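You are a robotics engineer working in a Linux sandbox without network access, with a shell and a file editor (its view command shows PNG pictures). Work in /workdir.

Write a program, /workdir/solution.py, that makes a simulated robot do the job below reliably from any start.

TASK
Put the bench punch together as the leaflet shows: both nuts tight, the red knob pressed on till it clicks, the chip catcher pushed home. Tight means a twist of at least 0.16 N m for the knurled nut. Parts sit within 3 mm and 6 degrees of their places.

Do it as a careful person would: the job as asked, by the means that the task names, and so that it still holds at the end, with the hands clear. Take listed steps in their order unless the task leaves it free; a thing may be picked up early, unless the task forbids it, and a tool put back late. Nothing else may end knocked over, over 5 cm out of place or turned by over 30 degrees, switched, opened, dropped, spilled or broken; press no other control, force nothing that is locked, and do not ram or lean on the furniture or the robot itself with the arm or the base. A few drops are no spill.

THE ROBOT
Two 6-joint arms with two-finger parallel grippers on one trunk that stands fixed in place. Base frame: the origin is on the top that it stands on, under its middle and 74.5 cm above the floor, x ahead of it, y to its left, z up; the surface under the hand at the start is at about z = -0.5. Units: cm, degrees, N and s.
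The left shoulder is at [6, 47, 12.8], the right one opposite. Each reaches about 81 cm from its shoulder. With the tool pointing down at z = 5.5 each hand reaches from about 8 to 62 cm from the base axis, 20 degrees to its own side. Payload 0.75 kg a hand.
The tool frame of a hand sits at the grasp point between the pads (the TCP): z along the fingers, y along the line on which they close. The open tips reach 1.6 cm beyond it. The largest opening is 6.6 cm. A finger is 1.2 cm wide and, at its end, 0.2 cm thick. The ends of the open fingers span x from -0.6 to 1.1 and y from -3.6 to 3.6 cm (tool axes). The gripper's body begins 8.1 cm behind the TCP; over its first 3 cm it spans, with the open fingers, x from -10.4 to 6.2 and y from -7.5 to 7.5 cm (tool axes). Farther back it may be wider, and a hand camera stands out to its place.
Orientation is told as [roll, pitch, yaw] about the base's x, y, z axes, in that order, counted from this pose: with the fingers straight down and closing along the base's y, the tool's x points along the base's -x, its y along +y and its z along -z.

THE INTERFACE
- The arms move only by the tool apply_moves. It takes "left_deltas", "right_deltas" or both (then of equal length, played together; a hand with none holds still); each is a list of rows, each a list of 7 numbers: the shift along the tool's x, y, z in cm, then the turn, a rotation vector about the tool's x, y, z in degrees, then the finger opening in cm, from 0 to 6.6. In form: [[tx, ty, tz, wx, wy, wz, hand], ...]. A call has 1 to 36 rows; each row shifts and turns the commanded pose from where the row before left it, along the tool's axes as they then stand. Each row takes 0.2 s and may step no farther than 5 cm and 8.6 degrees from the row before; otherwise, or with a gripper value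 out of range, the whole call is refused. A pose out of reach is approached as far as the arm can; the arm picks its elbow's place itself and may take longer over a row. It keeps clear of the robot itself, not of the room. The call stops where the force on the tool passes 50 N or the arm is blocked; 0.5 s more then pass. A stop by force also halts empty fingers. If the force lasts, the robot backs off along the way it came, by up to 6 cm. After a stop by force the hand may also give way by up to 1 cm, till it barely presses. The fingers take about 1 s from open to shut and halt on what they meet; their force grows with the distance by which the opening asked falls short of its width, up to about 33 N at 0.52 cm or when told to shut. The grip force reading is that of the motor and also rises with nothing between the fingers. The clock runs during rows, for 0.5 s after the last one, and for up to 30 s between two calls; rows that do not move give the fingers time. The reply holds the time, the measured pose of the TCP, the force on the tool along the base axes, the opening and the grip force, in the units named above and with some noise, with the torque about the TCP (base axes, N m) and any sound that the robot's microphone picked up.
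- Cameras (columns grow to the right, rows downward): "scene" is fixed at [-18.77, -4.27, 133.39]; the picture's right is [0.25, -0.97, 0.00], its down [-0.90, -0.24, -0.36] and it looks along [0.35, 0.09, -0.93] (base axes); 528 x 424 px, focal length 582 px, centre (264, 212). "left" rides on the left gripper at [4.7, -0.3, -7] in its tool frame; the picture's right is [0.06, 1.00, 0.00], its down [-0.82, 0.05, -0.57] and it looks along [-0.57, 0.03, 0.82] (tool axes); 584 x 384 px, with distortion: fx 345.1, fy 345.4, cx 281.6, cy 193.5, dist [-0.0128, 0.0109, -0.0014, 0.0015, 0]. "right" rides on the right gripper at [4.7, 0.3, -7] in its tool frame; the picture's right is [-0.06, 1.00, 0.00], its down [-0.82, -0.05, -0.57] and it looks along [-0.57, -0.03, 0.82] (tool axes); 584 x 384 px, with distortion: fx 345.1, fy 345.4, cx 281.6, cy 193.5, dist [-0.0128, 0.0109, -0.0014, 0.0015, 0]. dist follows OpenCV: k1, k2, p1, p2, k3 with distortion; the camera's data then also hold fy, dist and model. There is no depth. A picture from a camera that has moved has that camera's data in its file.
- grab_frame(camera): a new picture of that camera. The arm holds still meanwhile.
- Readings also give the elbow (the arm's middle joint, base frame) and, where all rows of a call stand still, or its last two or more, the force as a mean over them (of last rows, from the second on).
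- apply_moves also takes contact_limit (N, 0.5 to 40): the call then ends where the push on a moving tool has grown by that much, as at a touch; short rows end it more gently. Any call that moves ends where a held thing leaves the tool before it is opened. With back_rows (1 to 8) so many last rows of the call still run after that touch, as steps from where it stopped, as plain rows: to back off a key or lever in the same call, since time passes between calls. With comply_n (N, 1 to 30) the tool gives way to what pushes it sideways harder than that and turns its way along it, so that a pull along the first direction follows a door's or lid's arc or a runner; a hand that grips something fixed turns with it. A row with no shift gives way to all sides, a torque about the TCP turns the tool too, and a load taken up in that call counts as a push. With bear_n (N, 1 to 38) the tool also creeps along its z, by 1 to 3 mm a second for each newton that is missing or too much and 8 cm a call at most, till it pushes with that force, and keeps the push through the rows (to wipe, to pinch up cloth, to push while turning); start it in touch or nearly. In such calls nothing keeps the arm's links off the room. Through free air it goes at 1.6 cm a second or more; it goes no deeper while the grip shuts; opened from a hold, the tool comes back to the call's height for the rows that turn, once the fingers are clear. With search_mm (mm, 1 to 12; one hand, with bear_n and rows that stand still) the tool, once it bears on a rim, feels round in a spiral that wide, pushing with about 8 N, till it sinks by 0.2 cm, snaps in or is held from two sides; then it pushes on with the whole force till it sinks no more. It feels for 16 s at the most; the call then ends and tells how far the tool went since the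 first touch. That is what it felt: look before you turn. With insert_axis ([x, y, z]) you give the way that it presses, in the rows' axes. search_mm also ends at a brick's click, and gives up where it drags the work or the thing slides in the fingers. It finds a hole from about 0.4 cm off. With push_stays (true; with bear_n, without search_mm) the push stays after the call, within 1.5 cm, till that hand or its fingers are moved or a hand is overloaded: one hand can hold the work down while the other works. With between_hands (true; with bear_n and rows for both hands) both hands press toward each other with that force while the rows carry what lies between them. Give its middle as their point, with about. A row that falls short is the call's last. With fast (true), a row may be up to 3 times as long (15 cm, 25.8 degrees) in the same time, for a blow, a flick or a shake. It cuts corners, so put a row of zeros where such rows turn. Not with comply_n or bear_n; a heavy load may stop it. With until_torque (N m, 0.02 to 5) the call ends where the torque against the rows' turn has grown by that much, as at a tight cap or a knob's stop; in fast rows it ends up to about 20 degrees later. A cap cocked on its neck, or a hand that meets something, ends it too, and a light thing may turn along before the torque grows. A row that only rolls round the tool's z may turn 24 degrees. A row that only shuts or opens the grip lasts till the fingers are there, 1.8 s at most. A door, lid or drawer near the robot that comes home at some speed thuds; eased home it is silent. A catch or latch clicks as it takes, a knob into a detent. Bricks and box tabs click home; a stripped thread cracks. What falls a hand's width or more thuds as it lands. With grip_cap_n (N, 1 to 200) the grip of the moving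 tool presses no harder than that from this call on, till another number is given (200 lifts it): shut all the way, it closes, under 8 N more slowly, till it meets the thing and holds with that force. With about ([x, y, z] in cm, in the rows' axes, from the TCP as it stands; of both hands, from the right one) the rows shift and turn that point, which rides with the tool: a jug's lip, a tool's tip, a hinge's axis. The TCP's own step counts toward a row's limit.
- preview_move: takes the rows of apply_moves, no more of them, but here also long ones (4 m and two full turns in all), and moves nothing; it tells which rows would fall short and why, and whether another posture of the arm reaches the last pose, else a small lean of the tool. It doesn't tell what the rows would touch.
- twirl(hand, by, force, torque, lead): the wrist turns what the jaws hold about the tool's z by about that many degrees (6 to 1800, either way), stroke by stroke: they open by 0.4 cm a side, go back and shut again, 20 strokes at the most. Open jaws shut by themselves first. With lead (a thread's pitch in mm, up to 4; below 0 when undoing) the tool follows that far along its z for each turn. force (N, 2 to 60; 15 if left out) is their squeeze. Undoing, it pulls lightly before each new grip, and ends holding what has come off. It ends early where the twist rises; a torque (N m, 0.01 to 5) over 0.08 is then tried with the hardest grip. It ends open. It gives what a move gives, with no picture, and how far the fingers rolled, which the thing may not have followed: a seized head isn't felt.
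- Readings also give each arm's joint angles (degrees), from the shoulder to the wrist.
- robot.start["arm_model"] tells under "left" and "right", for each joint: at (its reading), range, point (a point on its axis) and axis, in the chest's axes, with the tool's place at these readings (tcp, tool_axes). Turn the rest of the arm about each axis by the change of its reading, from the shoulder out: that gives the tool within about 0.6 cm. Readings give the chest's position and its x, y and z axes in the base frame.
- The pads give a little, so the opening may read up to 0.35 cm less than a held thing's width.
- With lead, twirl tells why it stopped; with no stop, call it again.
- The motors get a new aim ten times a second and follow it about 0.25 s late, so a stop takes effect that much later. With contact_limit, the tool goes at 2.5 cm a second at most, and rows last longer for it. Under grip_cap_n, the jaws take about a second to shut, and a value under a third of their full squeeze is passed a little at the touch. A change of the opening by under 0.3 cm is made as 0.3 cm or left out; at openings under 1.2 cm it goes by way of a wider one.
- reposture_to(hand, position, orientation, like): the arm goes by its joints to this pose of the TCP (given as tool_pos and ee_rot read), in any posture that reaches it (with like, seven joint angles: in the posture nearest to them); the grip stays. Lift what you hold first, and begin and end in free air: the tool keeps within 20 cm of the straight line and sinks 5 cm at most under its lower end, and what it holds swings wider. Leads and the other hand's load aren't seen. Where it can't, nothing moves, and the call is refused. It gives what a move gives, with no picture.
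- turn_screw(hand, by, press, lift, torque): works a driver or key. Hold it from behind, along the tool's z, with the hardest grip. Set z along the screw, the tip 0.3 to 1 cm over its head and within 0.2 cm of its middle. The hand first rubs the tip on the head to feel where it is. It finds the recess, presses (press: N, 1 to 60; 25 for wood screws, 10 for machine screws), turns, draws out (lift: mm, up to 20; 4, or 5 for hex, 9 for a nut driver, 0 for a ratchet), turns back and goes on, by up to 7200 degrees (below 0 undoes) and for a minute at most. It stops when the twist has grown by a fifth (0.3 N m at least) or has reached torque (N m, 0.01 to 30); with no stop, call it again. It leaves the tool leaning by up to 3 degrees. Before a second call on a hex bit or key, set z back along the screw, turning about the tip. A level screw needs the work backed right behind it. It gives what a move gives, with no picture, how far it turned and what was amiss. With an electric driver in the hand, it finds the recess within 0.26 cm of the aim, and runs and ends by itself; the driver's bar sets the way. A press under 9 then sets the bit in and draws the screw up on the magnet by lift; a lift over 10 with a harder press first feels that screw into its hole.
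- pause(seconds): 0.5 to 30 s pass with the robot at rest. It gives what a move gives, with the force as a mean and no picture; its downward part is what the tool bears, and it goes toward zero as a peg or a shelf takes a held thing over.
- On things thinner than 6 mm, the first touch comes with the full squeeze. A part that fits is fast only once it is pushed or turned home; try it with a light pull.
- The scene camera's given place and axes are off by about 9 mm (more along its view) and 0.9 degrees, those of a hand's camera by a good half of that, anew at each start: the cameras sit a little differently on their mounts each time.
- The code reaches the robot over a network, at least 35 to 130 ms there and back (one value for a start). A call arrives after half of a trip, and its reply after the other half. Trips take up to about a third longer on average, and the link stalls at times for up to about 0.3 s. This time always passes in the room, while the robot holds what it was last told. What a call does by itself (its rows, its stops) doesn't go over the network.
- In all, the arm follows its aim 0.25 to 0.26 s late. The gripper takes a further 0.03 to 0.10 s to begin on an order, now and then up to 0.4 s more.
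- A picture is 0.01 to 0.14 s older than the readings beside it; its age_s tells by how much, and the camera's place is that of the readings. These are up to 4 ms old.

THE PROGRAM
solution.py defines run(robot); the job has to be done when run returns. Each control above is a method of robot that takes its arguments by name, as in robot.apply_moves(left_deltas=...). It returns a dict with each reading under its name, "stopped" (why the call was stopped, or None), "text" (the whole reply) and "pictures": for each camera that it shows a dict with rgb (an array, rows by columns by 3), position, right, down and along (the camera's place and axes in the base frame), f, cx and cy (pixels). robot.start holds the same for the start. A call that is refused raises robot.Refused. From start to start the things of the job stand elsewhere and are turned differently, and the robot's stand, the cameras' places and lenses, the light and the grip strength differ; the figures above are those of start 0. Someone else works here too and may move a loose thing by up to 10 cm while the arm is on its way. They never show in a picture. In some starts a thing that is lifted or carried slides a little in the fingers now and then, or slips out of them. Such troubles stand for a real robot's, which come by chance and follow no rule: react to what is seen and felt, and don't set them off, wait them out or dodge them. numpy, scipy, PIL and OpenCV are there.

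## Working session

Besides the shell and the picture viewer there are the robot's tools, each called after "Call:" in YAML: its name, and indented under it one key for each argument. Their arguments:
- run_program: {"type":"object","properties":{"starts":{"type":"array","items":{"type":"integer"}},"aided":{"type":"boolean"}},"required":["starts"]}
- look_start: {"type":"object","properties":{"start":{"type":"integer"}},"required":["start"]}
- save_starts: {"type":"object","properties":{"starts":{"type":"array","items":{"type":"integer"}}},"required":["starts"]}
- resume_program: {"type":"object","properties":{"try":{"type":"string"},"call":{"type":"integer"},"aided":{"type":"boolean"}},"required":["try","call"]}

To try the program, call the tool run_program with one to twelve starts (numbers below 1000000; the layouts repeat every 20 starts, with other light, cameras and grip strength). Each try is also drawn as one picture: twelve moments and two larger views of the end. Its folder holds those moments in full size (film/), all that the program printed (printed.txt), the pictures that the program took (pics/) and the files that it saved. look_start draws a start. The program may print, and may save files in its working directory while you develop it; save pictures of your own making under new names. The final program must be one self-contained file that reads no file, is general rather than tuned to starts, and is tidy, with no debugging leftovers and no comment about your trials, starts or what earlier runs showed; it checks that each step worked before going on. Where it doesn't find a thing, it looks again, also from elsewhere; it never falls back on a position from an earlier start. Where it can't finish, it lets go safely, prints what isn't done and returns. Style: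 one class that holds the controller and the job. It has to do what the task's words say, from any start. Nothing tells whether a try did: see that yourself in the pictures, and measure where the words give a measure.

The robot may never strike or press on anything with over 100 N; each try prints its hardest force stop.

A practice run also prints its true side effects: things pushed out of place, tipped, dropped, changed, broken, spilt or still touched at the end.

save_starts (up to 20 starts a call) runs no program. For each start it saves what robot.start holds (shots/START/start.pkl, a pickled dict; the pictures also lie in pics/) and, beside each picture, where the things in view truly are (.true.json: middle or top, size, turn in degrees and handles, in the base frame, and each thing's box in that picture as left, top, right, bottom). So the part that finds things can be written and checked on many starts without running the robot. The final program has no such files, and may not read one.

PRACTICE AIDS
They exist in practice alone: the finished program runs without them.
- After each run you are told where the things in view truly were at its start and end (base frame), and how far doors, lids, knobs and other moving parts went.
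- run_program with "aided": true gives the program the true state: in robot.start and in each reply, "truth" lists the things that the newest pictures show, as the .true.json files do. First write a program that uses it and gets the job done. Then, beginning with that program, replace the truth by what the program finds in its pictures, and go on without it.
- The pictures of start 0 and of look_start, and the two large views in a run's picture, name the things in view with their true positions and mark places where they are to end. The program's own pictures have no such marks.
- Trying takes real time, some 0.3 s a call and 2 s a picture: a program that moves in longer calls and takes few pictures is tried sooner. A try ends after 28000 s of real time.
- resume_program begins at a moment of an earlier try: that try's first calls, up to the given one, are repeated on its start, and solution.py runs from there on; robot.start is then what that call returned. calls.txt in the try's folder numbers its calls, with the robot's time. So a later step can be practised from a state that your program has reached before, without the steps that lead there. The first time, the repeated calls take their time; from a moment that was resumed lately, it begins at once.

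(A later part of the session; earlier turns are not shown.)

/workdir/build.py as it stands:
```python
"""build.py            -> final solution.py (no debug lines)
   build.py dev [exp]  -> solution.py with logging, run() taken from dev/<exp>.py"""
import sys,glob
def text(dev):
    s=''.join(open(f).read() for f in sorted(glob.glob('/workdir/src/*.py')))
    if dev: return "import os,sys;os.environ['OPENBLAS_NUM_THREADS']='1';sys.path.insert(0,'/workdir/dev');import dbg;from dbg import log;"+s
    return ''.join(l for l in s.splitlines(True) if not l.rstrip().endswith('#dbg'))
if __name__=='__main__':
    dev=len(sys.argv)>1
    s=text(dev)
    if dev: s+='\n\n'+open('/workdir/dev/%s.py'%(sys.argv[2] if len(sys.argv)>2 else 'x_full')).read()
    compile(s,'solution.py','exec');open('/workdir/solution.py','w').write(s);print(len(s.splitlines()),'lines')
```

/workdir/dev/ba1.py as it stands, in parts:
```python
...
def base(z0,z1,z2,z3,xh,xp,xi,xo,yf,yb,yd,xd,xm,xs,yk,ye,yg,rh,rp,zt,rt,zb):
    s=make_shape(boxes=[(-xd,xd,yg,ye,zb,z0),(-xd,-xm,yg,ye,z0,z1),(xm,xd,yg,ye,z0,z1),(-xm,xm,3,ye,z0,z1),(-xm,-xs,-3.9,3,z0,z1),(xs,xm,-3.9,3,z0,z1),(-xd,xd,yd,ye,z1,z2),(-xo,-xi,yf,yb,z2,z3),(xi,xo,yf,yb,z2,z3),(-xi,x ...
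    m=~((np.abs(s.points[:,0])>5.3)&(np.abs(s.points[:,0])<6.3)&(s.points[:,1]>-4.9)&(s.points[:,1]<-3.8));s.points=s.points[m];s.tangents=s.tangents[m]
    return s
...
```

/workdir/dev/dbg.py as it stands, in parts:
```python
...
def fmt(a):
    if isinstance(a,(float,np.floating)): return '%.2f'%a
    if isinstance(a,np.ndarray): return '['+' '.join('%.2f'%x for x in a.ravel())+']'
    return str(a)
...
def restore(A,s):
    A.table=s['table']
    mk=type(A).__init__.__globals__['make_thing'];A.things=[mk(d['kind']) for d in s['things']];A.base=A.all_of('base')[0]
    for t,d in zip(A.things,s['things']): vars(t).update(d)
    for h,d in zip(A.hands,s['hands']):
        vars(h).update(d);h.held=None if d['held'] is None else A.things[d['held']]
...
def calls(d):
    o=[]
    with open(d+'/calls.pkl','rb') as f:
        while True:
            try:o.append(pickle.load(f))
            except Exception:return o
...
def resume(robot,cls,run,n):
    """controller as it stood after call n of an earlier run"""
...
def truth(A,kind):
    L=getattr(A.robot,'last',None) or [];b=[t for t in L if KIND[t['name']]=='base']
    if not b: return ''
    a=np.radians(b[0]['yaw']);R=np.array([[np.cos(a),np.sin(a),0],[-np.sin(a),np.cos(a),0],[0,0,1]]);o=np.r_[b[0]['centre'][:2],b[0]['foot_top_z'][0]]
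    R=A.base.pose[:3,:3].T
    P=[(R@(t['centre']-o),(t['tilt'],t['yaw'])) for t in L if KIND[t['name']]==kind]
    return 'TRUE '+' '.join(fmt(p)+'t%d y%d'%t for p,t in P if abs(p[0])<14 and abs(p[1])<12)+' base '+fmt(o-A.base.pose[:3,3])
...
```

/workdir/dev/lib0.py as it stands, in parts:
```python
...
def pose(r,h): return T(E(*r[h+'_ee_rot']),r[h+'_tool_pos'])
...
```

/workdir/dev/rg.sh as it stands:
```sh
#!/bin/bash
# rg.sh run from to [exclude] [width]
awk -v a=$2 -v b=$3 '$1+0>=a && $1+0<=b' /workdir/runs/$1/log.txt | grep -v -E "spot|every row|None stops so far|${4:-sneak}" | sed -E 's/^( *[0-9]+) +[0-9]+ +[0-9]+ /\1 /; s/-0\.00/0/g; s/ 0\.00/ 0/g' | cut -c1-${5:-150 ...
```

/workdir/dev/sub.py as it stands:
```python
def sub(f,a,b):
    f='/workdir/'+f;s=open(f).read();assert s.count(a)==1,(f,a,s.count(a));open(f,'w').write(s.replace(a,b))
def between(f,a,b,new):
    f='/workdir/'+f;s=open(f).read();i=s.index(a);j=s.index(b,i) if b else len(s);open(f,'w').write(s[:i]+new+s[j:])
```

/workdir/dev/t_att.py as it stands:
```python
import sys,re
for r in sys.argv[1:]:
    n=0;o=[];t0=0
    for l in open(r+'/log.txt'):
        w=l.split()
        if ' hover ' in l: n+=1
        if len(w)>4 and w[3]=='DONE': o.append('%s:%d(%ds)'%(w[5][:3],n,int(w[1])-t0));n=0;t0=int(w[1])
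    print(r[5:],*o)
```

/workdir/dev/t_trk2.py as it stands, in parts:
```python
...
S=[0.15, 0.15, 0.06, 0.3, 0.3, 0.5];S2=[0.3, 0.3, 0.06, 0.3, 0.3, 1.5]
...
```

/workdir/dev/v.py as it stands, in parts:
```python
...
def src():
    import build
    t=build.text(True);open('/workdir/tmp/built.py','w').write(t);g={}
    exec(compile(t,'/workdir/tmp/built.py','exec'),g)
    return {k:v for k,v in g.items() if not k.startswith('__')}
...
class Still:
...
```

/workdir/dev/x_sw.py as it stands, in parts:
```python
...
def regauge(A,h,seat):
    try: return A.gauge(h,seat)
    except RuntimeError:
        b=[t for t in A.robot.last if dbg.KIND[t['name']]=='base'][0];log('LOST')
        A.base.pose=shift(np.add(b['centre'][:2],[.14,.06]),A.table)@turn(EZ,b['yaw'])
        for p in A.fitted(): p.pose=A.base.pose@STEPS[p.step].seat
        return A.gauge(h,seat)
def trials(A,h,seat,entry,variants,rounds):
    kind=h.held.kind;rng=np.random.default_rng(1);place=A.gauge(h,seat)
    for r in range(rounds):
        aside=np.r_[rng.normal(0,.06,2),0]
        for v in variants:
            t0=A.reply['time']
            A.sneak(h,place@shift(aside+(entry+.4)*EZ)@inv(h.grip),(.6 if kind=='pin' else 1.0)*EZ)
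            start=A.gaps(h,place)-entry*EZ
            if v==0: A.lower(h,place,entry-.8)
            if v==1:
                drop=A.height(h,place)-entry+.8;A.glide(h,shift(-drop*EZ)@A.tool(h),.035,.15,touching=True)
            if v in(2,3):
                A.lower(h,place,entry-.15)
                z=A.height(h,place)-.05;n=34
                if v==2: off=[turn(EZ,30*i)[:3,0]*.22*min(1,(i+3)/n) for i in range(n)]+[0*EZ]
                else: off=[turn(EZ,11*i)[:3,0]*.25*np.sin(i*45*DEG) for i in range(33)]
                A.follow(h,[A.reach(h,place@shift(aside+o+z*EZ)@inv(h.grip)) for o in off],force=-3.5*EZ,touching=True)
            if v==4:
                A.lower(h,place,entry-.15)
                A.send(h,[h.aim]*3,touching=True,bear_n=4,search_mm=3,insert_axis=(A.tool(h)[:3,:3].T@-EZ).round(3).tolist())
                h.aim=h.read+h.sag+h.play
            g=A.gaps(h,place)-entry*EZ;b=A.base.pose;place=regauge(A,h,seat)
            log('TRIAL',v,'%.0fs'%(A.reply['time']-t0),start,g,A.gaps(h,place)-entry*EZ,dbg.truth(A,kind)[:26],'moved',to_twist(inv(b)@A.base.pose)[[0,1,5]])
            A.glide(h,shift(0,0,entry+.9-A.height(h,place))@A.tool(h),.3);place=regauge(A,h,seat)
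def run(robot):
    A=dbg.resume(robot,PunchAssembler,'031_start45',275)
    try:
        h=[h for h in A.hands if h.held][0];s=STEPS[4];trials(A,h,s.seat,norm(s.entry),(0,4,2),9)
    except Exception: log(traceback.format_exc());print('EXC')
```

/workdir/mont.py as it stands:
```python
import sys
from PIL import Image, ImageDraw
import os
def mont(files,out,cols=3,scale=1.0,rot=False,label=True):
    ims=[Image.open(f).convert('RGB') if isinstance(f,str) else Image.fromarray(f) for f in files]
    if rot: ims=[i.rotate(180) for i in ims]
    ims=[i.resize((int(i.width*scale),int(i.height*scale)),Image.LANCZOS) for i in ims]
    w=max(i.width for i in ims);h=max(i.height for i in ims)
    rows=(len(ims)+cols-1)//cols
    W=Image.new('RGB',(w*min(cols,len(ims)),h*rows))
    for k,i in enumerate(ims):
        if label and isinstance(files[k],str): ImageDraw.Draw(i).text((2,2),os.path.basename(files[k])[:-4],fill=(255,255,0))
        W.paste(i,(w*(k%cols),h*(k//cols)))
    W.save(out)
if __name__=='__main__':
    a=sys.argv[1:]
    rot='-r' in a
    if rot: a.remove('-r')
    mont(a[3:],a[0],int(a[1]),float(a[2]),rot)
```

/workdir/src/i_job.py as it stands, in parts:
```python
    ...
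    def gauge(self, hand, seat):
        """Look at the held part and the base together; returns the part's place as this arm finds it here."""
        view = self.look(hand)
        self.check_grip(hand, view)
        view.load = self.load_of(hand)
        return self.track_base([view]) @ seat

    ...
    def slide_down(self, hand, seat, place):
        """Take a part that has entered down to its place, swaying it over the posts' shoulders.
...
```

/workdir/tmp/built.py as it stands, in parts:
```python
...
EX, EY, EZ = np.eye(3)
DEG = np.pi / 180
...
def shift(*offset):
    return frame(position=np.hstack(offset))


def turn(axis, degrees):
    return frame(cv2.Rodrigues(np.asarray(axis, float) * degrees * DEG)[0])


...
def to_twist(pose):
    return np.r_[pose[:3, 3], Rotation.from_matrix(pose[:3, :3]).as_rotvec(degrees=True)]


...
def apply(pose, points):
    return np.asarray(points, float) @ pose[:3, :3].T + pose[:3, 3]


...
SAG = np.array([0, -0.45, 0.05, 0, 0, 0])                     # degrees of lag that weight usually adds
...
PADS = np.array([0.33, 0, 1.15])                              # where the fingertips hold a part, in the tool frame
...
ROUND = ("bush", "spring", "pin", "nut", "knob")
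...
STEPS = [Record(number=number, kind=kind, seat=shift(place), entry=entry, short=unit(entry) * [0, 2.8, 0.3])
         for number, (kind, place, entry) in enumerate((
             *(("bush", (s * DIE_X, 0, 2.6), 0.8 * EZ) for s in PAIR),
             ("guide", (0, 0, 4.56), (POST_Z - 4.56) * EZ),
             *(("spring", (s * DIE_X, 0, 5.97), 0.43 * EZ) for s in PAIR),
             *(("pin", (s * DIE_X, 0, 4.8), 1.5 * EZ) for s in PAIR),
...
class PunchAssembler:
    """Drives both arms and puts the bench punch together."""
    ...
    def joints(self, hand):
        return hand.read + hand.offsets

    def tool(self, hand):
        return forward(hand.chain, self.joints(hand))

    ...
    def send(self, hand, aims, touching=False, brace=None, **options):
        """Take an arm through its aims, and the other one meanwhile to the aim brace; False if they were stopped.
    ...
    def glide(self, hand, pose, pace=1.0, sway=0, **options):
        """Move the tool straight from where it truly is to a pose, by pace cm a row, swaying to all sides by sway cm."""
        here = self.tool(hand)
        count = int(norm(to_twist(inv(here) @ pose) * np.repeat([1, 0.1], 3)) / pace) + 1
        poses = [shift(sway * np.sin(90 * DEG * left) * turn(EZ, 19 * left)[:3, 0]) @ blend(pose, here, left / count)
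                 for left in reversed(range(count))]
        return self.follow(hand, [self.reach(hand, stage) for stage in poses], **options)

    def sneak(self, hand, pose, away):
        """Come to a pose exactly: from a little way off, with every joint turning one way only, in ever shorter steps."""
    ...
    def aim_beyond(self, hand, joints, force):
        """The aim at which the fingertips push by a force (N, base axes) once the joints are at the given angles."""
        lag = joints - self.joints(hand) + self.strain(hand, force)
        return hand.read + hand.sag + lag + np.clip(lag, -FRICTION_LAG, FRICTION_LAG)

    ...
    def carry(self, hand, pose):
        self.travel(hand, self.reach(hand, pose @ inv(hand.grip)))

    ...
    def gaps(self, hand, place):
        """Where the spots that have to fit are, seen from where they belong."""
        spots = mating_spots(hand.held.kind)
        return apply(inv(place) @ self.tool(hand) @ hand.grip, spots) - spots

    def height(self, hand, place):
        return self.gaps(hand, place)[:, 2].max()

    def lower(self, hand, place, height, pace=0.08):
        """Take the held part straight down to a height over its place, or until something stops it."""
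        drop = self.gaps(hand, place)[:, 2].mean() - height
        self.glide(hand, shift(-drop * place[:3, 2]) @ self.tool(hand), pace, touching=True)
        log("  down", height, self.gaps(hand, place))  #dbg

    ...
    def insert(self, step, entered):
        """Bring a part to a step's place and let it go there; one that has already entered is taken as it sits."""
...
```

```bash
cd /workdir && dev/rg.sh 033_start45 0 2000 "sneak|in hand|base 0|down" 190
```

```text
 282 TRIAL 0 11s [0.07 0.07 0.21] [0.05 -0.06 -0.28] [0.01 -0.07 -0.35] TRUE [3.90 -0.13 7.20]t0 y moved [0.08 -0.01 0.05]
 290   >> apply_moves None the right tool went since the first touch: [-0.28, 0.09, 0.0]
 291 TRIAL 4 27s [0.08 0.20 0.17] [0.38 -0.14 -0.35] [0.09 0.02 -0.32] TRUE [4.20 -0.01 7.20]t1 y moved [0.30 -0.19 -0.60]
 300 TRIAL 2 17s [0.00 0.07 0.39] [0.10 0.02 0.17] [0.12 -0.04 0.17] TRUE [4.10 -0.03 7.70]t1 y moved [0.04 0.01 0.24]
 308 TRIAL 0 11s [-0.03 -0.05 0.30] [-0.02 -0.30 0.06] [-0.04 -0.33 0] TRUE [3.99 -0.30 7.50]t4 y moved [0.06 0.01 -0.15]
 316   >> apply_moves None the right tool went since the first touch: [0.21, -0.86, -0.46]
 317 TRIAL 4 26s [0.08 -0.16 0.36] [-0.05 0.72 -0.39] [0.00 0.10 -0.37] TRUE [3.94 0.27 7.20]t1 y1 moved [-0.04 0.53 1.95]
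 326 TRIAL 2 18s [0.11 -0.05 0.43] [-0.01 -0.03 -0.13] [-0.02 0 -0.13] TRUE [3.92 0.02 7.40]t1 y1 moved [0.00 -0.02 -0.01]
 335 TRIAL 0 13s [0.17 0.04 0.25] [0.07 -0.17 -0.38] [0.01 -0.09 -0.43] TRUE [4.01 -0.07 7.20]t1 y moved [0.05 -0.01 -0.42]
 343   >> apply_moves None the right tool went since the first touch: [0.02, -0.18, -0.41]
 344 TRIAL 4 26s [0.03 0.03 0.45] [0.05 0.26 -0.43] [0.07 0.06 -0.36] TRUE [3.93 0.05 7.20]t0 y1 moved [-0.03 0.09 0.83]
 353 TRIAL 2 17s [0.20 0.03 0.32] [-0.21 0.22 0.04] [-0.23 0.20 0.03] TRUE [3.66 0.27 7.60]t1 y1 moved [0.01 0.03 0.04]
 361 TRIAL 0 10s [0.00 0.11 0.14] [-0.06 -0.08 0.02] [-0.05 -0.09 0.01] TRUE [3.82 -0.06 7.50]t1 y moved [-0.04 -0.01 0.08]
 369   >> apply_moves None the right tool went since the first touch: [-0.33, 0.07, -0.02]
 370 TRIAL 4 27s [0.05 0.14 0.48] [0.38 -0.22 -0.41] [0.12 -0.02 -0.40] TRUE [4.22 -0.08 7.20]t0 y moved [0.24 -0.20 -0.42]
 379 TRIAL 2 17s [0.07 0.05 0.37] [-0.04 0.14 -0.20] [0.05 0.01 -0.20] TRUE [4.04 0.14 7.30]t0 y1 moved [-0.03 0.12 -0.05]
 387 TRIAL 0 11s [0.13 0.02 0.17] [0.10 -0.01 -0.34] [0.10 -0.01 -0.34] TRUE [4.03 0.04 7.20]t1 y1 moved [0.01 0 0.01]
 395   >> apply_moves None the right tool went since the first touch: [-0.2, 0.02, -0.01]
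 396 TRIAL 4 27s [0.14 -0.04 0.38] [0.31 -0.14 -0.33] [0.14 0.01 -0.35] TRUE [4.22 -0.07 7.20]t0 y moved [0.16 -0.15 -0.05]
 405 TRIAL 2 17s [0.14 0.04 0.35] [0.05 0.21 -0.26] [0.10 0.14 -0.27] TRUE [4.05 0.23 7.20]t1 y1 moved [-0.01 0.09 -0.18]
 413 TRIAL 0 11s [0.02 -0.10 0.33] [0.07 -0.14 -0.33] [0.04 -0.11 -0.37] TRUE [4.03 0.04 7.20]t1 y1 moved [0.04 0 -0.03]
 421   >> apply_moves None the right tool went since the first touch: [-0.03, -0.13, -0.42]
 422 TRIAL 4 26s [0.15 0.05 0.21] [0.21 -0.01 -0.40] [0.14 0.04 -0.42] TRUE [4.13 0.02 7.20]t0 y9 moved [0.03 -0.01 0.06]
 432 TRIAL 2 19s [0.02 -0.01 0.25] [0.05 0.03 -0.38] [0.08 0 -0.34] TRUE [4.03 0.02 7.20]t1 y1 moved [-0.02 0.03 0.12]
 440 TRIAL 0 10s [0.18 0.09 0.06] [0.11 -0.07 -0.33] [0.10 -0.05 -0.32] TRUE [4.03 0.03 7.20]t1 y1 moved [0.01 -0.01 -0.03]
 448   >> apply_moves None the right tool went since the first touch: [-0.27, 0.01, -0.41]
 449 TRIAL 4 26s [-0.04 -0.09 0.38] [0.24 -0.15 -0.34] [0.19 -0.01 -0.40] TRUE [4.13 0.03 7.20]t0 y1 moved [0.10 -0.17 -0.09]
 458 TRIAL 2 17s [0.09 -0.27 0.45] [0.03 0.14 -0.38] [0.04 0.09 -0.33] TRUE [3.94 0.16 7.20]t1 y9 moved [-0.01 0.03 -0.01]
 466 TRIAL 0 11s [-0.14 0.05 0.39] [-0.15 -0.16 0.03] [-0.08 -0.03 0.05] TRUE [3.81 -0.12 7.50]t1 y moved [-0.09 -0.02 -0.28]
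 474   >> apply_moves None the right tool went since the first touch: [-0.34, -0.03, -0.01]
 475 TRIAL 4 27s [0.06 0.01 0.36] [0.36 -0.13 -0.43] [0.25 -0.02 -0.34] TRUE [4.13 0.04 7.20]t0 y9 moved [0.11 -0.13 -0.27]
 484 TRIAL 2 17s [-0.01 -0.02 0.30] [-0.11 0.24 0.07] [-0.10 0.22 0.09] TRUE [3.85 0.28 7.60]t1 y8 moved [0 0.03 -0.04]
 492 TRIAL 0 11s [0.05 0.02 0.45] [-0.05 -0.28 0.02] [-0.04 -0.11 0.12] TRUE [3.90 -0.20 7.50]t1 y moved [-0.06 0.01 -0.36]
 500   >> apply_moves None the right tool went since the first touch: [-0.67, 0.06, -0.04]
 501 TRIAL 4 27s [0.04 -0.02 0.50] [0.69 -0.23 -0.32] [0.18 0.05 -0.35] TRUE [4.12 -0.02 7.20]t1 y moved [0.50 -0.32 -0.52]
 510 TRIAL 2 17s [0.09 0.04 0.35] [0.05 0.16 -0.18] [0.03 0.12 -0.21] TRUE [3.94 0.19 7.30]t1 y7 moved [0.03 0.04 0.13]
```

```bash
cd /workdir && python3 dev/t_att.py runs/030_* runs/031_* runs/013_* 2>&1 | cut -c1-220; dev/rg.sh 031_start44 335 420 "sneak|in hand|base 0|down" 120
```

```text
030_start0 bus:4(278s) bus:1(101s) gui:1(87s) spr:0(137s) spr:0(226s) pin:1(65s) pin:1(66s) bar:2(89s) nut:1(354s) nut:1(349s) kno:1(82s) cat:0(123s)
030_start1 bus:1(319s) bus:3(174s) gui:2(81s) spr:0(55s) spr:0(74s) pin:1(63s) pin:1(77s) bar:1(67s)
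030_start7 bus:1(225s) bus:1(71s) gui:1(122s) spr:0(74s) spr:0(307s) pin:2(83s) pin:1(70s) bar:1(76s) nut:1(881s) nut:1(266s) kno:1(85s) cat:0(180s)
030_start9 bus:1(233s) bus:1(57s) gui:1(79s) spr:0(89s) spr:0(162s) pin:1(84s)
031_start42 bus:1(208s) bus:2(131s)
031_start43 bus:1(242s) bus:1(61s) gui:3(205s) spr:30(550s) spr:1(67s) pin:2(87s) pin:3(98s) bar:1(72s)
031_start44 bus:3(226s) bus:1(61s) gui:1(153s) spr:2(74s) spr:1(58s) pin:2(86s) pin:10(182s) bar:1(68s) nut:1(263s) nut:1(273s) kno:6(155s) cat:0(134s)
031_start45 bus:1(190s) bus:1(196s) gui:1(82s) spr:1(67s) spr:22(379s) pin:1(70s) pin:5(120s) bar:1(72s) nut:1(337s) nut:1(385s) kno:1(88s) cat:0(142s)
013_start20 bus:2(207s)
013_start21 bus:1(190s) bus:1(148s) gui:2(82s) spr:0(145s)
013_start27 bus:1(196s) bus:1(61s)
013_start29
013_start33 bus:1(188s) bus:4(125s)
013_start35 bus:2(222s) bus:1(60s) gui:1(75s) spr:0(70s) spr:0(63s) pin:2(82s) pin:1(69s) bar:1(64s)
 335   before grip 0.74 99.13 [0.00 0.04 0 -0.05 0 0]
 340   gripped pin 1.56 1.69
 353   hover 0 [-0.09 0.05 0.29]
 355   seen [-0.05 -0.24 0.14] TRUE [-4.05 -0.06 7.20]t0 y128 [4.23 -0.41 8.80]t1 y-83 base [0.02 -0.47 -0.12]
 360   hover 1 [0.01 0.02 0.35]
 362   seen [0.01 -0.19 0.08] TRUE [-4.05 -0.06 7.20]t0 y128 [4.19 -0.32 8.80]t1 y-84 base [0.04 -0.46 -0.12]
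 367   hover 2 [-0.02 0.08 0.25]
 369   seen [-0.09 0.05 0.13] TRUE [-4.05 -0.06 7.20]t0 y128 [4.16 -0.22 8.80]t2 y-84 base [0.03 -0.47 -0.12]
 374   hover 3 [0.12 0.15 0.25]
 376   seen [0.08 -0.20 0.08] TRUE [-4.05 -0.06 7.20]t0 y128 [4.32 -0.37 8.80]t0 y-84 base [0.02 -0.44 -0.12]
 381   hover 4 [-0.05 -0.06 0.37]
 383   seen [-0.09 -0.29 0.10] TRUE [-4.05 -0.06 7.20]t0 y128 [4.14 -0.44 8.80]t0 y-84 base [0.05 -0.47 -0.12]
 388   hover 5 [0.08 -0.14 0.40]
 390   seen [0.00 -0.23 0.09] TRUE [-4.05 -0.06 7.20]t0 y128 [4.23 -0.40 8.80]t1 y-85 base [0.03 -0.46 -0.12]
 395   hover 6 [0.09 -0.02 0.15]
 397   seen [0.10 -0.17 0.05] TRUE [-4.05 -0.06 7.20]t0 y128 [4.32 -0.37 8.80]t0 y-85 base [0.02 -0.44 -0.12]
 402   hover 7 [0.02 0.19 0.18]
 404   seen [-0.04 -0.25 0.07] TRUE [-4.05 -0.06 7.20]t0 y128 [4.23 -0.40 8.80]t0 y-85 base [0.02 -0.47 -0.12]
 409   hover 8 [0.01 0.06 0.08]
 411   seen [0.04 -0.24 0] TRUE [-4.05 -0.06 7.20]t0 y128 [4.32 -0.37 8.80]t1 y-85 base [0.02 -0.43 -0.12]
 416   hover 9 [-0.18 0.14 0.23]
 419   seen [-0.20 0.01 -0.96] TRUE [-4.05 -0.06 7.20]t0 y128 [4.03 -0.16 7.80]t0 y-85 base [-0.01 -0.47 -0.12]
 420   slide [-0.17 -0.01 -0.06]
```

```bash
cd /workdir && dev/rg.sh 031_start44 341 349 "XX" 100; dev/rg.sh 031_start44 745 756 "XX" 100; python3 - <<'E'
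import sys;sys.path.insert(0,'/workdir/dev')
from sub import *
sub('dev/x_sw.py',"            g=A.gaps(","""            if v==5:
                A.lower(h,place,entry-.8)
                if A.height(h,place)>entry-.2:
                    A.send(h,[h.aim]*3,touching=True,bear_n=4,search_mm=4,insert_axis=(A.tool(h)[:3,:3].T@-EZ).round(3).tolist())
                    h.aim=A.aim_beyond(h,A.joints(h),-5*EZ)
            g=A.gaps(""")
sub('dev/x_sw.py',"place=regauge(A,h,seat)\ndef","place=regauge(A,h,seat);log('SAG',h.sag-SAG)\ndef")
sub('dev/x_sw.py',"rng.normal(0,.06,2)","rng.normal(0,.09,2)")
sub('dev/x_sw.py',"dbg.truth(A,kind)[:26]","dbg.truth(A,kind).split('base')[0][-27:]")
sub('dev/x_sw.py',"    for r in range(rounds)","""    if kind=='pin':
        A.sneak(h, place @ shift(0, 0, entry + 2.4) @ inv(h.grip), 0.6 * EZ);A.lower(h, place, entry + 1.2)
    for r in range(rounds)""")
between('dev/x_sw.py',"def run(",None,"""def run(robot):
    A=dbg.resume(robot,PunchAssembler,'031_start44',343)
    try:
        h=[h for h in A.hands if h.held][0];s=STEPS[6];trials(A,h,s.seat,norm(s.entry),(5,),10)
    except Exception: log(traceback.format_exc());print('EXC')
""")
E
python3 build.py dev x_sw
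```

```text
 342   in hand pin 0.81 74.54 True [-0.02 -0.09 -0.02 -0.66 0.21 0]
 344   in hand pin 0.87 79.40 True [0.01 0 -0.02 -0.11 -0.12 0]
 344   base 0.69 265.21 True [0.17 -0.02 -0.10 0.65 0.41 0.20]
 348     sneak 3 [0.02 -0.01 -0.32] [0.01 0.24 0.23 0.09 0.27 -0.08]
 349   down 2.70 [-0.02 0.04 2.97]
 747     sneak 3 [0.08 0.11 -0.10] [0.40 0.06 0.15 -0.56 0.15 -0.40]
 748   gripped knob 4.22 4.36
 750   in hand knob 0.65 72.54 True [-0.05 0.13 -0.02 -0.72 -0.57 0.04]
 752   in hand knob 0.64 70.24 True [0.01 0.01 -0.01 0.22 0.06 -0.02]
 752   base 0.75 250.93 True [-0.16 0.10 0.06 -0.19 -0.03 0.17]
 756     sneak 3 [0.06 -0.09 -0.05] [0.02 -0.36 -0.54 -0.03 -0.26 0.16]
 756   hover 0 [-0.09 0.06 0.35]
1944 lines
```

Call:
resume_program:
  try: "031_start44"
  call: 343
  aided: true

```text
start 44: the program ran to its end; ended at 869 s after 90 calls; force stops 0; side effects: pp pin1 is still touched; picture: runs/034_start44/film.png
truly, at the start (base frame, cm): bench punch base middle [26.2, -4.3, 5.6], turned 159.0 degrees; chip catcher middle [19.9, 27.2, 1.3], turned -78.0 degrees; guide block middle [46.1, 26.7, 1.9], turned -122.0 degrees; press bar middle [33.8, 18.7, 2.5], turned -92.0 degrees; die bush middle [18.0, -24.4, 1.3], turned 108.0 degrees; punch spring middle [23.1, -34.9, 1.6], turned -49.0 degrees; cutter pin middle [35.6, -24.5, 2.8], turned 120.0 degrees; die bush middle [31.0, -40.3, 1.3], turned 169.0 degrees; punch spring middle [36.2, -32.7, 1.6], turned 0.0 degrees; cutter pin middle [27.8, -33.3, 2.8], turned -122.0 degrees; knurled nut middle [21.7, -39.6, 1.1], turned -86.0 degrees; knurled nut middle [28.4, -23.1, 0.6], turned 160.0 degrees; palm knob middle [23.1, 13.6, 1.8], turned -137.0 degrees; punch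 bar board middle [31.6, 18.8, 0.5], turned -92.0 degrees; punch leaflet middle [55.8, -9.2, 12.9], turned -92.0 degrees; punch parts board middle [29.8, -32.6, 1.4], turned -92.0 degrees
truly, at the end (base frame, cm): bench punch base middle [26.2, -4.4, 5.6], turned 159.0 degrees; chip catcher middle [19.9, 27.2, 1.3], turned -78.0 degrees; guide block middle [26.3, -4.4, 5.1], turned 159.0 degrees; press bar middle [33.8, 18.7, 2.5], turned -92.0 degrees; punch spring middle [22.6, -2.8, 6.8], turned -17.0 degrees; cutter pin middle [30.0, -5.9, 6.8], turned 127.0 degrees; punch spring middle [29.9, -5.8, 6.8], turned -22.0 degrees; cutter pin middle [22.6, -2.8, 9.1], turned -84.0 degrees; knurled nut middle [28.4, -23.1, 0.6], turned 160.0 degrees; palm knob middle [23.1, 13.6, 1.8], turned -137.0 degrees; punch bar board middle [31.6, 18.8, 0.5], turned -92.0 degrees; punch leaflet middle [55.8, -9.2, 12.9], turned -92.0 degrees; punch parts board middle [29.8, -32.6, 1.4], turned -92.0 degrees
```

```bash
cd /workdir && dev/rg.sh 034_start44 0 2000 "sneak|in hand|base 0|down" 190 | sed 's/apply_moves None the .* touch//'
```

```text
 356 TRIAL 5 11s [-0.04 0.17 0.48] [0.04 0.05 -0.58] [0.06 0.07 -0.51] 8 [3.99 -0.07 8.10]t0 y-84  moved [-0.04 0.03 -0.04]
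 358 SAG [0.15 0.16 -1.06 0.85 0.60 0.18]
 364 TRIAL 5 11s [0.04 -0.07 0.30] [0.02 -0.04 -0.57] [0.03 0.03 -0.52] 8 [4.09 -0.05 8.10]t1 y-84  moved [0.03 -0.02 -0.08]
 366 SAG [0.08 -0.07 -0.93 0.86 0.48 0.03]
 372   >> apply_moves stopped in row 3 (right hand): it sank and bears again, or is held from two sides; the commanded pose is now the measured one the right tool went since the first touch:
 373 TRIAL 5 21s [0.15 0.10 0.23] [-0.07 0.08 -1.47] [-0.06 0.11 -1.42] 28 [3.92 0.12 7.20]t1 y-84  moved [0.01 0.04 -0.20]
 375 SAG [-0.04 0.96 0.45 0.04 0.29 -0.01]
 381 TRIAL 5 11s [-0.18 0.15 0.41] [-0.06 -0.07 -0.62] [-0.06 0.04 -0.56] 8 [3.90 -0.11 8.10]t0 y-85  moved [0.01 -0.08 -0.13]
 383 SAG [0.03 0.71 0.83 0.03 0.01 -0.14]
 389 TRIAL 5 11s [0.04 -0.05 0.28] [-0.01 0.01 -0.66] [-0.02 0 -0.65] 8 [4.03 -0.16 8.00]t0 y-85  moved [0.01 0.02 -0.01]
 391 SAG [0.02 0.83 0.83 0.18 -0.01 0.02]
 397 TRIAL 5 11s [-0.06 0.15 0.38] [0 0.06 -0.73] [0.04 0.05 -0.74] 8 [3.99 -0.07 7.90]t0 y-85  moved [-0.04 0 -0.01]
 399 SAG [-0.13 0.85 0.77 0.34 -0.22 0.07]
 405   >> apply_moves stopped in row 3 (right hand): it sank and bears again, or is held from two sides; the commanded pose is now the measured one the right tool went since the first touch:
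 406 TRIAL 5 20s [-0.12 0.08 0.34] [-0.01 -0.03 -1.49] [0.04 0.07 -1.47] 8 [4.03 -0.16 7.20]t2 y-85  moved [-0.04 -0.02 -0.01]
 408 SAG [-0.01 1.03 0.34 0.06 0.22 0.03]
 414 TRIAL 5 11s [-0.13 0.13 0.26] [-0.06 0.08 -0.82] [-0.02 0.06 -0.80] 8 [3.96 -0.01 7.90]t0 y-84  moved [-0.01 -0.01 0.17]
 416 SAG [0.01 0.96 0.45 0.21 0.19 0.16]
 422   >> apply_moves stopped in row 3 (right hand): it sank and bears again, or is held from two sides; the commanded pose is now the measured one the right tool went since the first touch:
 423 TRIAL 5 17s [-0.05 -0.01 0.13] [-0.05 0.08 -1.50] [-0.06 0.10 -1.48] 27 [3.92 0.11 7.20]t2 y-84  moved [0.02 0.02 -0.13]
 425 SAG [-0.06 0.98 0.36 0.12 0.25 0.05]
 431 TRIAL 5 11s [-0.09 -0.08 0.47] [-0.04 -0.08 -0.80] [-0.03 -0.03 -0.82] 7 [4.03 -0.16 7.90]t0 y-84  moved [0.01 0.04 -0.41]
 433 SAG [-0.04 0.83 0.62 0.24 0.21 0.21]
```

```bash
cd /workdir && cat > tmp/e.py <<'E'
import sys;sys.path.insert(0,'/workdir/dev')
from sub import *
f='src/i_job.py'
between(f,'    def mate(','    def slide_down(','''    def feel_round(self, hand):
        """Have the robot feel round for the hole, and take up the aim at which this leaves the arm."""
        if self.send(hand, [hand.aim] * 3, True, bear_n=4, search_mm=4, insert_axis=(-self.tool(hand)[2, :3]).tolist()):
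            hand.aim = self.aim_beyond(hand, self.joints(hand), -4 * EZ)

    def mate(self, hand, seat, entry):
        """Offer the held part up to its hole or post, a little differently each time, until it sinks in."""
        kind, misses = hand.held.kind, []
        depth, hover = {"spring": (0.2, 1.8), "nut": (0.2, 1.8), "pin": (0.45, 3.6)}.get(kind, (0.4, 1.8))

        def sunk():
            return np.clip(np.median(misses or entry), entry, entry + 0.25) - self.height(hand, place)

        self.carry(hand, self.base.pose @ seat @ shift(0, 0, entry + hover))
        place = self.gauge(hand, seat)
        if kind == "pin":
            self.sneak(hand, place @ shift(0, 0, entry + 2.4) @ inv(hand.grip), 0.6 * EZ)
            self.lower(hand, place, entry + 1.2)
        for attempt in range(12):
            aside = turn(EZ, 137 * attempt)[:3, 0] * 0.04 * np.sqrt(attempt)
            self.sneak(hand, place @ shift(aside + (entry + 0.4) * EZ) @ inv(hand.grip), (0.6 if kind == "pin" else 1.0) * EZ)
            log("  hover", attempt, self.gaps(hand, place) - entry * EZ)  #dbg
            self.lower(hand, place, entry - 0.8)
            if 0 < sunk() < depth + 0.1:
                self.lower(hand, place, entry - 1.2, 0.2)
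            if attempt % 2 and kind in ROUND and -0.4 < sunk() < 0.7 * depth:
                misses.append(self.height(hand, place))
                self.feel_round(hand)
            place = self.gauge(hand, seat)
            log("  seen", self.gaps(hand, place) - entry * EZ, dbg.truth(self, kind))  #dbg
            if sunk() > depth and (kind != "spring" or norm(self.gaps(hand, place)[0, :2]) < 0.35):
                return place
            misses.append(self.height(hand, place))
            self.glide(hand, shift(0, 0, 0.9) @ self.tool(hand), 0.3)
        raise RuntimeError("the %s would not go in" % kind)

''')
E
python3 tmp/e.py; cat > dev/x_led.py <<'E'
import traceback
def run(robot):
    A=dbg.resume(robot,PunchAssembler,'031_start42',171)
    try:
        h=[h for h in A.hands if h.held][0];s=STEPS[2];place=A.gauge(h,s.seat)
        for r in range(7):
          for sway in (0,.15,.25):
            b=A.base.pose;height=A.height(h,place)
            A.glide(h,place@shift(0,0,height-1.3)@inv(h.grip),.05 if sway else .2,sway,touching=True)
            place=A.gauge(h,s.seat);log('TRIAL',sway,height,A.gaps(h,place),to_twist(inv(b)@A.base.pose)[[0,1,5]])
            for z in (A.height(h,place)+.3,6.8):
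                A.glide(h,place@shift(0,0,z)@inv(h.grip),.15,touching=True);place=A.gauge(h,s.seat)
        A.slide_down(h,s.seat,place)
    except Exception: log(traceback.format_exc());print('EXC')
E
python3 build.py dev x_led
```

```text
1927 lines
```

Call:
resume_program:
  try: "031_start42"
  call: 171
  aided: true

```text
start 42: the program ran to its end; ended at 708 s after 184 calls; force stops 0; side effects: pp guide is still touched; picture: runs/035_start42/film.png
truly, at the start (base frame, cm): bench punch base middle [28.4, 2.4, 5.8], turned -77.0 degrees; chip catcher middle [25.3, 33.7, 1.5], turned 96.0 degrees; guide block middle [43.2, 41.3, 2.3], turned -89.0 degrees; press bar middle [32.6, 34.6, 2.3], turned -83.0 degrees; die bush middle [41.1, -15.3, 1.5], turned 71.0 degrees; punch spring middle [21.2, -14.4, 1.8], turned -4.0 degrees; cutter pin middle [20.6, -17.6, 3.0], turned 96.0 degrees; die bush middle [36.6, -11.9, 0.8], turned -1.0 degrees; punch spring middle [24.5, -25.6, 1.8], turned -54.0 degrees; cutter pin middle [38.0, -22.9, 3.0], turned 158.0 degrees; knurled nut middle [26.9, -12.9, 1.1], turned 84.0 degrees; knurled nut middle [17.7, -28.9, 0.9], turned -32.0 degrees; palm knob middle [25.8, 24.4, 2.0], turned 176.0 degrees; punch parts board middle [32.5, -22.5, 1.6], turned -94.0 degrees; punch bar board middle [34.1, 31.5, 0.7], turned -83.0 degrees; punch leaflet middle [60.3, 1.2, 13.1], turned -91.0 degrees
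truly, at the end (base frame, cm): bench punch base middle [28.4, 2.5, 5.8], turned -76.0 degrees; chip catcher middle [25.3, 33.7, 1.5], turned 96.0 degrees; guide block middle [28.4, 2.4, 11.5], turned -76.0 degrees; press bar middle [32.6, 34.6, 2.3], turned -83.0 degrees; die bush middle [27.5, 6.4, 3.3], turned 10.0 degrees; punch spring middle [21.2, -14.4, 1.8], turned -4.0 degrees; cutter pin middle [20.6, -17.6, 3.0], turned 96.0 degrees; die bush middle [29.3, -1.4, 3.3], turned -141.0 degrees; punch spring middle [24.5, -25.6, 1.8], turned -54.0 degrees; cutter pin middle [38.0, -22.9, 3.0], turned 158.0 degrees; knurled nut middle [26.9, -12.9, 1.1], turned 84.0 degrees; knurled nut middle [17.7, -28.9, 0.9], turned -32.0 degrees; palm knob middle [25.8, 24.4, 2.0], turned 176.0 degrees; punch parts board middle [32.5, -22.5, 1.6], turned -94.0 degrees; punch leaflet middle [60.3, 1.2, 13.1], turned -91.0 degrees; punch bar board middle [34.1, 31.5, 0.7], turned -83.0 degrees
EXC
```

```bash
cd /workdir && dev/rg.sh 035_start42 0 2000 "sneak|in hand|base [01]|down" 130
```

```text
 174 TRIAL 0 6.82 [0.11 0.04 5.96 0.11 0.02 6.17] [-0.01 0 -0.02]
 180 TRIAL 0.15 6.83 [0.03 -0.05 5.67 0.03 -0.04 5.80] [0.01 0 -0.01]
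 186 TRIAL 0.25 6.83 [-0.02 -0.07 5.30 -0.02 -0.06 5.43] [0 0.02 -0.07]
 192 TRIAL 0 6.74 [-0.03 -0.01 5.74 -0.03 0.03 5.72] [0.02 0.01 0.03]
 198 TRIAL 0.15 6.72 [0.01 -0.02 5.87 0.01 0.03 5.82] [-0.02 0.01 -0.01]
 204 TRIAL 0.25 6.80 [-0.02 -0.02 5.65 -0.02 -0.08 5.74] [0.01 0.03 -0.04]
 210 TRIAL 0 6.85 [0.00 0.01 5.86 0 0.03 5.91] [0.01 0.02 -0.02]
 216 TRIAL 0.15 6.84 [0.02 -0.08 5.69 0.02 -0.03 5.85] [0.02 0.01 -0.03]
 222 TRIAL 0.25 6.88 [-0.01 -0.06 5.75 -0.01 -0.05 5.89] [0.03 0.04 -0.02]
 228 TRIAL 0 6.76 [-0.02 -0.06 5.70 -0.02 0.01 5.77] [0.02 -0.01 -0.03]
 234 TRIAL 0.15 6.56 [-0.01 0.01 5.68 -0.01 0.04 5.89] [-0.02 0.01 -0.05]
 240 TRIAL 0.25 6.72 [-0.01 -0.01 5.77 -0.01 0.01 5.93] [-0.01 0.02 -0.01]
 246 TRIAL 0 6.53 [-0.03 0.01 5.61 -0.03 0.02 5.54] [0.00 -0.01 -0.06]
 252 TRIAL 0.15 6.90 [0 0 6.16 -0.01 0.03 6.39] [0.03 0.02 -0.02]
 258 TRIAL 0.25 6.97 [-0.02 -0.07 6.09 -0.02 0 6.24] [0 0.03 -0.02]
 264 TRIAL 0 6.83 [-0.02 -0.06 6.15 -0.02 -0.08 6.17] [0.00 0 0]
 270 TRIAL 0.15 6.67 [-0.01 -0.04 5.62 -0.01 0.03 5.78] [0.02 0 -0.05]
 276 TRIAL 0.25 6.65 [-0.03 -0.04 5.58 -0.03 0.02 5.65] [-0.01 -0.01 -0.05]
 282 TRIAL 0 7.05 [-0.02 -0.06 6.16 -0.02 -0.05 6.41] [-0.02 0.02 -0.02]
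 288 TRIAL 0.15 7.02 [-0.05 -0.03 6.18 -0.05 0.01 6.26] [-0.03 0.01 0.02]
 294 TRIAL 0.25 6.72 [-0.01 -0.05 5.99 -0.01 -0.02 6.04] [-0.01 0.01 0]
 299   slide [0.07 -0.04 6.09 0.07 -0.01 6.22]
 300   bound? [0.05 -0.07 6.09 0.05 -0.03 6.20] TRUE [0.00 0 11.60]t2 y-76 base [-0.02 -0.19 -0.04]
 301   slide [0.04 -0.02 5.46 0.04 -0.01 5.67]
 302   slide [0.03 -0.02 5.29 0.02 -0.01 5.58]
 303   bound? [0.09 -0.03 4.64 0.03 0.01 6.21] TRUE [-0.10 0.02 10.90]t5 y-76 base [0 -0.19 -0.04]
 306   slide [0.15 0.06 6.76 0.14 0.19 7.25]
 307   bound? [0.16 0.12 6.57 0.14 0.25 7.41] TRUE [0.05 0.19 12.50]t3 y-76 base [0.03 -0.22 -0.04]
 310   slide [-0.11 0.22 7.33 -0.11 0.32 7.47]
 311   bound? [-0.13 0.25 7.37 -0.13 0.35 7.41] TRUE [-0.24 0.27 12.90]t2 y-76 base [0.01 -0.21 -0.04]
 312   slide [0.03 0.19 7.25 0.02 0.35 7.51]
 313   bound? [0.04 0.19 7.37 0.04 0.36 7.37] TRUE [-0.03 0.32 12.90]t2 y-76 base [0.02 -0.23 -0.04]
 316   slide [0.06 0.04 7.06 0.06 0.16 7.37]
 317   bound? [0.06 0.05 7.06 0.05 0.16 7.38] TRUE [-0.07 0.12 12.70]t2 y-76 base [0.01 -0.21 -0.04]
 318   slide [0.12 0.05 6.90 0.12 0.16 7.24]
 319   bound? [0.12 0.05 6.76 0.11 0.16 7.38] TRUE [0.02 0.10 12.60]t2 y-76 base [0.02 -0.21 -0.04]
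 322   slide [-0.09 0.14 7.37 -0.09 0.34 7.48]
 323   bound? [-0.05 0.14 7.37 -0.05 0.35 7.47] TRUE [-0.15 0.24 12.90]t2 y-76 base [0.01 -0.21 -0.04]
 324   slide [0.11 0.08 6.84 0.11 0.24 7.07]
 325   bound? [0.13 0.08 6.49 0.11 0.25 7.41] TRUE [-0.05 0.22 12.50]t3 y-76 base [0.02 -0.21 -0.04]
 328   slide [0.03 0.10 7.23 0.03 0.29 7.43]
 329   bound? [0.04 0.08 7.23 0.04 0.27 7.43] TRUE [-0.05 0.22 12.80]t2 y-76 base [0.02 -0.24 -0.04]
 330   slide [0.10 0.07 6.65 0.10 0.21 6.91]
 331   slide [0.03 0.05 6.26 0.03 0.18 6.48]
 332   slide [0.04 0.05 6.22 0.04 0.18 6.52]
 333   bound? [0.12 0.09 5.38 0.03 0.21 7.33] TRUE [-0.07 0.12 11.90]t6 y-76 base [0.03 -0.23 -0.04]
 336   slide [0.13 0.05 6.79 0.13 0.20 7.13]
 337   bound? [0.20 0.04 6.44 0.17 0.21 7.48] TRUE [0.02 0.10 12.60]t2 y-76 base [0.09 -0.24 -0.04]
 340   slide [0.01 0.01 7.24 0.01 0.03 7.30]
 341   bound? [0 0 7.18 0 0.01 7.40] TRUE [-0.10 0.02 13.00]t2 y-76 base [0.07 -0.22 -0.04]
 342   slide [0.10 0.02 6.33 0.10 0.01 6.34]
 343   slide [0.13 0.03 5.97 0.13 0.06 6.05]
 344   bound? [0.13 0.04 5.72 0.12 0.04 6.25] TRUE [0.00 0 11.70]t1 y-76 base [0.08 -0.21 -0.04]
 347   slide [0.11 0 6.27 0.11 0.03 6.39]
 348   bound? [0.15 -0.01 6.17 0.15 0.04 6.52] TRUE [0.10 -0.02 12.00]t1 y-76 base [0.06 -0.20 -0.04]
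 349   slide [0.13 0.04 5.86 0.13 0.07 6.10]
 350   slide [0.12 0.04 5.82 0.12 0.04 6.14]
 351   bound? [0.11 0.02 5.63 0.09 0.03 6.37] TRUE [0.00 0 11.70]t1 y-76 base [0.04 -0.19 -0.04]
 354   slide [0.09 -0.03 5.93 0.09 0.05 6.06]
 355   bound? [0.14 -0.01 5.66 0.13 0.06 6.37] TRUE [0.10 -0.02 11.70]t1 y-76 base [0.03 -0.18 -0.04]
 355 Traceback (most recent call last):
  File "solution.py", line 1926, in run
    ~~~~~~~~~~~~^^^^^^^^^^^^^^^^
    self.glide(hand, place @ shift(0, 0, self.height(hand, place) + 0.3) @ inv(hand.grip), 0.1, touching=True)
    ~~~~~~~~~~^^^^^^^^^^^^^^^^^^^^^^^^^^^^^^^^^^^^^^^^^^^^^^^^^^^^^^^^^^^^^^^^^^^^^^^^^^^^^^^^^^^^^^^^^^^^^^^^
  File "solution.py", line 794, in glide
    return self.follow(hand, [self.reach(hand, stage) for stage in poses], **options)
                              ~~~~~~~~~~^^^^^^^^^^^^^
  File "solution.py", line 785, in reach
    raise RuntimeError("out of the %s arm's reach" % hand.name)
RuntimeError: out of the left arm's reach
```

```bash
cd /workdir && cat > dev/t_gap.py <<'E'
from v import *
import dbg
G=src();globals().update(G)
C=dbg.calls('/workdir/runs/'+sys.argv[1]);A=PunchAssembler(Still(C[0].get('first') or C[0]['reply']));S={c['n']:c for c in C}
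for n in range(int(sys.argv[3]),int(sys.argv[4])+1):
    dbg.restore(A,pickle.loads(S[n+1]['state']));h=[h for h in A.hands if h.held][0];place=A.base.pose@STEPS[int(sys.argv[2])].seat
    print(n,S[n]['name'][:4],dbg.fmt(A.gaps(h,place)[:,2]),'pitch in hand %.1f'%(np.arctan2(h.grip[0,2],-h.grip[2,2])/DEG),'q',dbg.fmt(h.read),'lag',dbg.fmt(h.aim-h.read),dbg.fmt(apply(inv(h.grip),PADS)))
E
python3 dev/t_gap.py 035_start42 2 298 322
```

```text
298 grab [7.01 7.03] pitch in hand -4.6 q [-63.17 25.54 72.80 -1.05 76.26 8.84] lag [-0.28 -0.97 1.82 -0.19 -2.08 -0.24] [-0.05 0.03 0.45]
299 appl [6.10 6.22] pitch in hand -4.6 q [-63.26 25.84 74.00 -0.89 74.43 8.74] lag [-0.20 -1.26 0.62 -0.35 -0.26 -0.14] [-0.05 0.03 0.45]
300 grab [6.11 6.21] pitch in hand -4.6 q [-63.26 25.84 74.00 -0.89 74.43 8.74] lag [0.35 -0.08 1.69 -0.54 -1.72 0.31] [-0.05 0.03 0.45]
301 appl [5.47 5.68] pitch in hand -4.6 q [-63.19 25.82 75.17 -0.95 72.98 8.84] lag [0.30 0.17 1.17 -0.50 -1.15 0.19] [-0.05 0.03 0.45]
302 appl [5.30 5.59] pitch in hand -4.6 q [-63.12 25.71 75.62 -1.10 72.46 8.96] lag [0.24 0.28 0.72 -0.36 -0.64 0.08] [-0.05 0.03 0.45]
303 grab [4.67 6.22] pitch in hand -1.1 q [-63.12 25.71 75.62 -1.10 72.46 8.96] lag [-0.61 2.22 -7.55 0.51 8.64 -0.46] [-0.07 0.03 0.46]
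304 appl [6.82 6.88] pitch in hand -1.1 q [-63.42 28.27 68.54 -0.41 81.13 8.54] lag [-0.31 -0.34 -0.47 -0.18 -0.03 -0.04] [-0.07 0.03 0.46]
305 grab [6.53 7.18] pitch in hand 0.6 q [-63.42 28.27 68.54 -0.41 81.13 8.54] lag [-0.43 0.90 -1.59 0.17 1.26 -0.26] [-0.07 0.03 0.46]
306 appl [6.77 7.23] pitch in hand 0.6 q [-63.48 29.01 67.05 0.07 82.32 8.31] lag [-0.37 0.17 -0.09 -0.31 0.06 -0.03] [-0.07 0.03 0.46]
307 grab [6.58 7.40] pitch in hand 1.6 q [-63.48 29.01 67.05 0.07 82.32 8.31] lag [-0.49 0.78 -4.32 -0.19 4.89 0.44] [-0.07 0.02 0.47]
308 appl [8.00 8.09] pitch in hand 1.6 q [-63.50 30.22 63.01 0.08 87.26 8.70] lag [-0.47 -0.44 -0.29 -0.20 -0.05 0.05] [-0.07 0.02 0.47]
309 grab [8.00 8.09] pitch in hand 1.6 q [-63.50 30.22 63.01 0.08 87.26 8.70] lag [-0.50 -1.26 1.98 -0.03 -1.88 -0.49] [-0.07 0.03 0.47]
310 appl [7.33 7.46] pitch in hand 1.6 q [-63.39 30.11 64.44 0.36 85.80 8.58] lag [-0.60 -1.15 0.55 -0.31 -0.42 -0.37] [-0.07 0.03 0.47]
311 grab [7.38 7.41] pitch in hand 1.4 q [-63.39 30.11 64.44 0.36 85.80 8.58] lag [-0.57 -0.18 1.87 -0.64 -1.97 -0.39] [-0.06 0.03 0.47]
312 appl [7.26 7.51] pitch in hand 1.4 q [-63.51 29.90 64.81 0.47 85.02 8.25] lag [-0.46 0.04 1.50 -0.75 -1.19 -0.06] [-0.06 0.03 0.47]
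313 grab [7.38 7.38] pitch in hand 0.7 q [-63.51 29.90 64.81 0.47 85.02 8.25] lag [-0.29 -2.41 -0.74 -1.10 0.74 0.62] [-0.07 0.02 0.47]
314 appl [8.01 7.98] pitch in hand 0.7 q [-63.49 29.68 63.99 -0.01 86.23 8.42] lag [-0.31 -2.19 0.08 -0.61 -0.47 0.46] [-0.07 0.02 0.47]
315 grab [8.02 7.99] pitch in hand 0.7 q [-63.49 29.68 63.99 -0.01 86.23 8.42] lag [-0.33 -1.54 2.32 -0.63 -2.35 -0.00] [-0.06 0.02 0.47]
316 appl [7.08 7.37] pitch in hand 0.7 q [-63.36 29.33 66.06 -0.35 83.65 8.57] lag [-0.45 -1.18 0.24 -0.30 0.23 -0.16] [-0.06 0.02 0.47]
317 grab [7.07 7.37] pitch in hand 0.7 q [-63.36 29.33 66.06 -0.35 83.65 8.57] lag [-0.45 0.10 1.16 -0.11 -0.84 0.22] [-0.06 0.02 0.47]
318 appl [6.90 7.24] pitch in hand 0.7 q [-63.42 29.40 66.22 -0.26 83.30 8.51] lag [-0.40 0.03 1.00 -0.20 -0.49 0.28] [-0.06 0.02 0.47]
319 grab [6.77 7.38] pitch in hand 1.5 q [-63.42 29.40 66.22 -0.26 83.30 8.51] lag [-0.43 0.38 -3.46 -0.15 3.80 0.39] [-0.05 0.02 0.47]
320 appl [8.06 8.13] pitch in hand 1.5 q [-63.40 29.98 63.32 -0.24 87.14 8.61] lag [-0.44 -0.19 -0.56 -0.17 -0.04 0.30] [-0.05 0.02 0.47]
321 grab [8.04 8.15] pitch in hand 1.6 q [-63.40 29.98 63.32 -0.24 87.14 8.61] lag [-0.52 -0.63 1.40 0.03 -1.65 -0.33] [-0.05 0.02 0.46]
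322 appl [7.37 7.47] pitch in hand 1.6 q [-63.42 30.26 64.16 0.26 85.95 8.26] lag [-0.50 -0.91 0.57 -0.46 -0.47 0.02] [-0.05 0.02 0.46]
```

```bash
cd /workdir && python3 - <<'E'
import sys;sys.path.insert(0,'dev')
import dbg,numpy as np
S={c['n']:c for c in dbg.calls('runs/035_start42')}
for n in (299,304,306,308,310):
    r=np.array(S[n]['kw']['left_deltas']);print(n,len(r),r.sum(0)[:6].round(2),S[n]['reply']['stopped'],[l for l in S[n]['reply']['text'].split('\n') if not l.startswith(('left_','right_','chest','time'))])
E
awk '$1>=303 && $1<=307' runs/035_start42/log.txt | cut -c1-150
```

```text
299 27 [ 0.55 -0.04  2.05  0.09  1.24 -0.13] None ["left joints allow a turn about the tool's z of: [160.0, -180.0]"]
304 13 [-0.63 -0.42 -2.49 -0.28  3.04  0.62] None ["left joints allow a turn about the tool's z of: [160.0, -180.0]"]
306 21 [ 0.05  0.01  0.51 -0.13  1.44 -0.04] None ["left joints allow a turn about the tool's z of: [160.0, -180.0]"]
308 9 [-0.02 -0.07 -1.67  0.08  1.21  0.61] None ["left joints allow a turn about the tool's z of: [160.0, -180.0]"]
310 27 [ 0.35 -0.01  0.5  -0.23 -0.36 -0.5 ] None ["left joints allow a turn about the tool's z of: [160.0, -180.0]"]
 303   600   30   in hand guide 0.71 144.31 True [-0.02 0.00 0.01 -0.06 -3.55 -0.15]
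 303   600   31   base 1.00 53.00 True [0.00 -0.01 0.01 -0.07 0.06 -0.07]
 303   600   31   bound? [0.09 -0.03 4.64 0.03 0.01 6.21] TRUE [-0.10 0.02 10.90]t5 y-76 base [-0.00 -0.19 -0.04]
 305   603   31   in hand guide 0.73 146.02 True [-0.00 -0.00 0.00 -0.04 -1.65 0.02]
 305   603   31   base 1.00 57.00 True [-0.04 0.02 -0.01 -0.03 0.06 0.02]
 306   609   31   slide [0.15 0.06 6.76 0.14 0.19 7.25]
 307   609   31   in hand guide 0.73 144.72 True [0.00 0.00 0.01 -0.10 -1.03 -0.03]
 307   609   32   base 1.00 58.00 True [0.01 -0.05 -0.00 -0.01 0.04 0.01]
 307   609   32   bound? [0.16 0.12 6.57 0.14 0.25 7.41] TRUE [0.05 0.19 12.50]t3 y-76 base [0.03 -0.22 -0.04]
```

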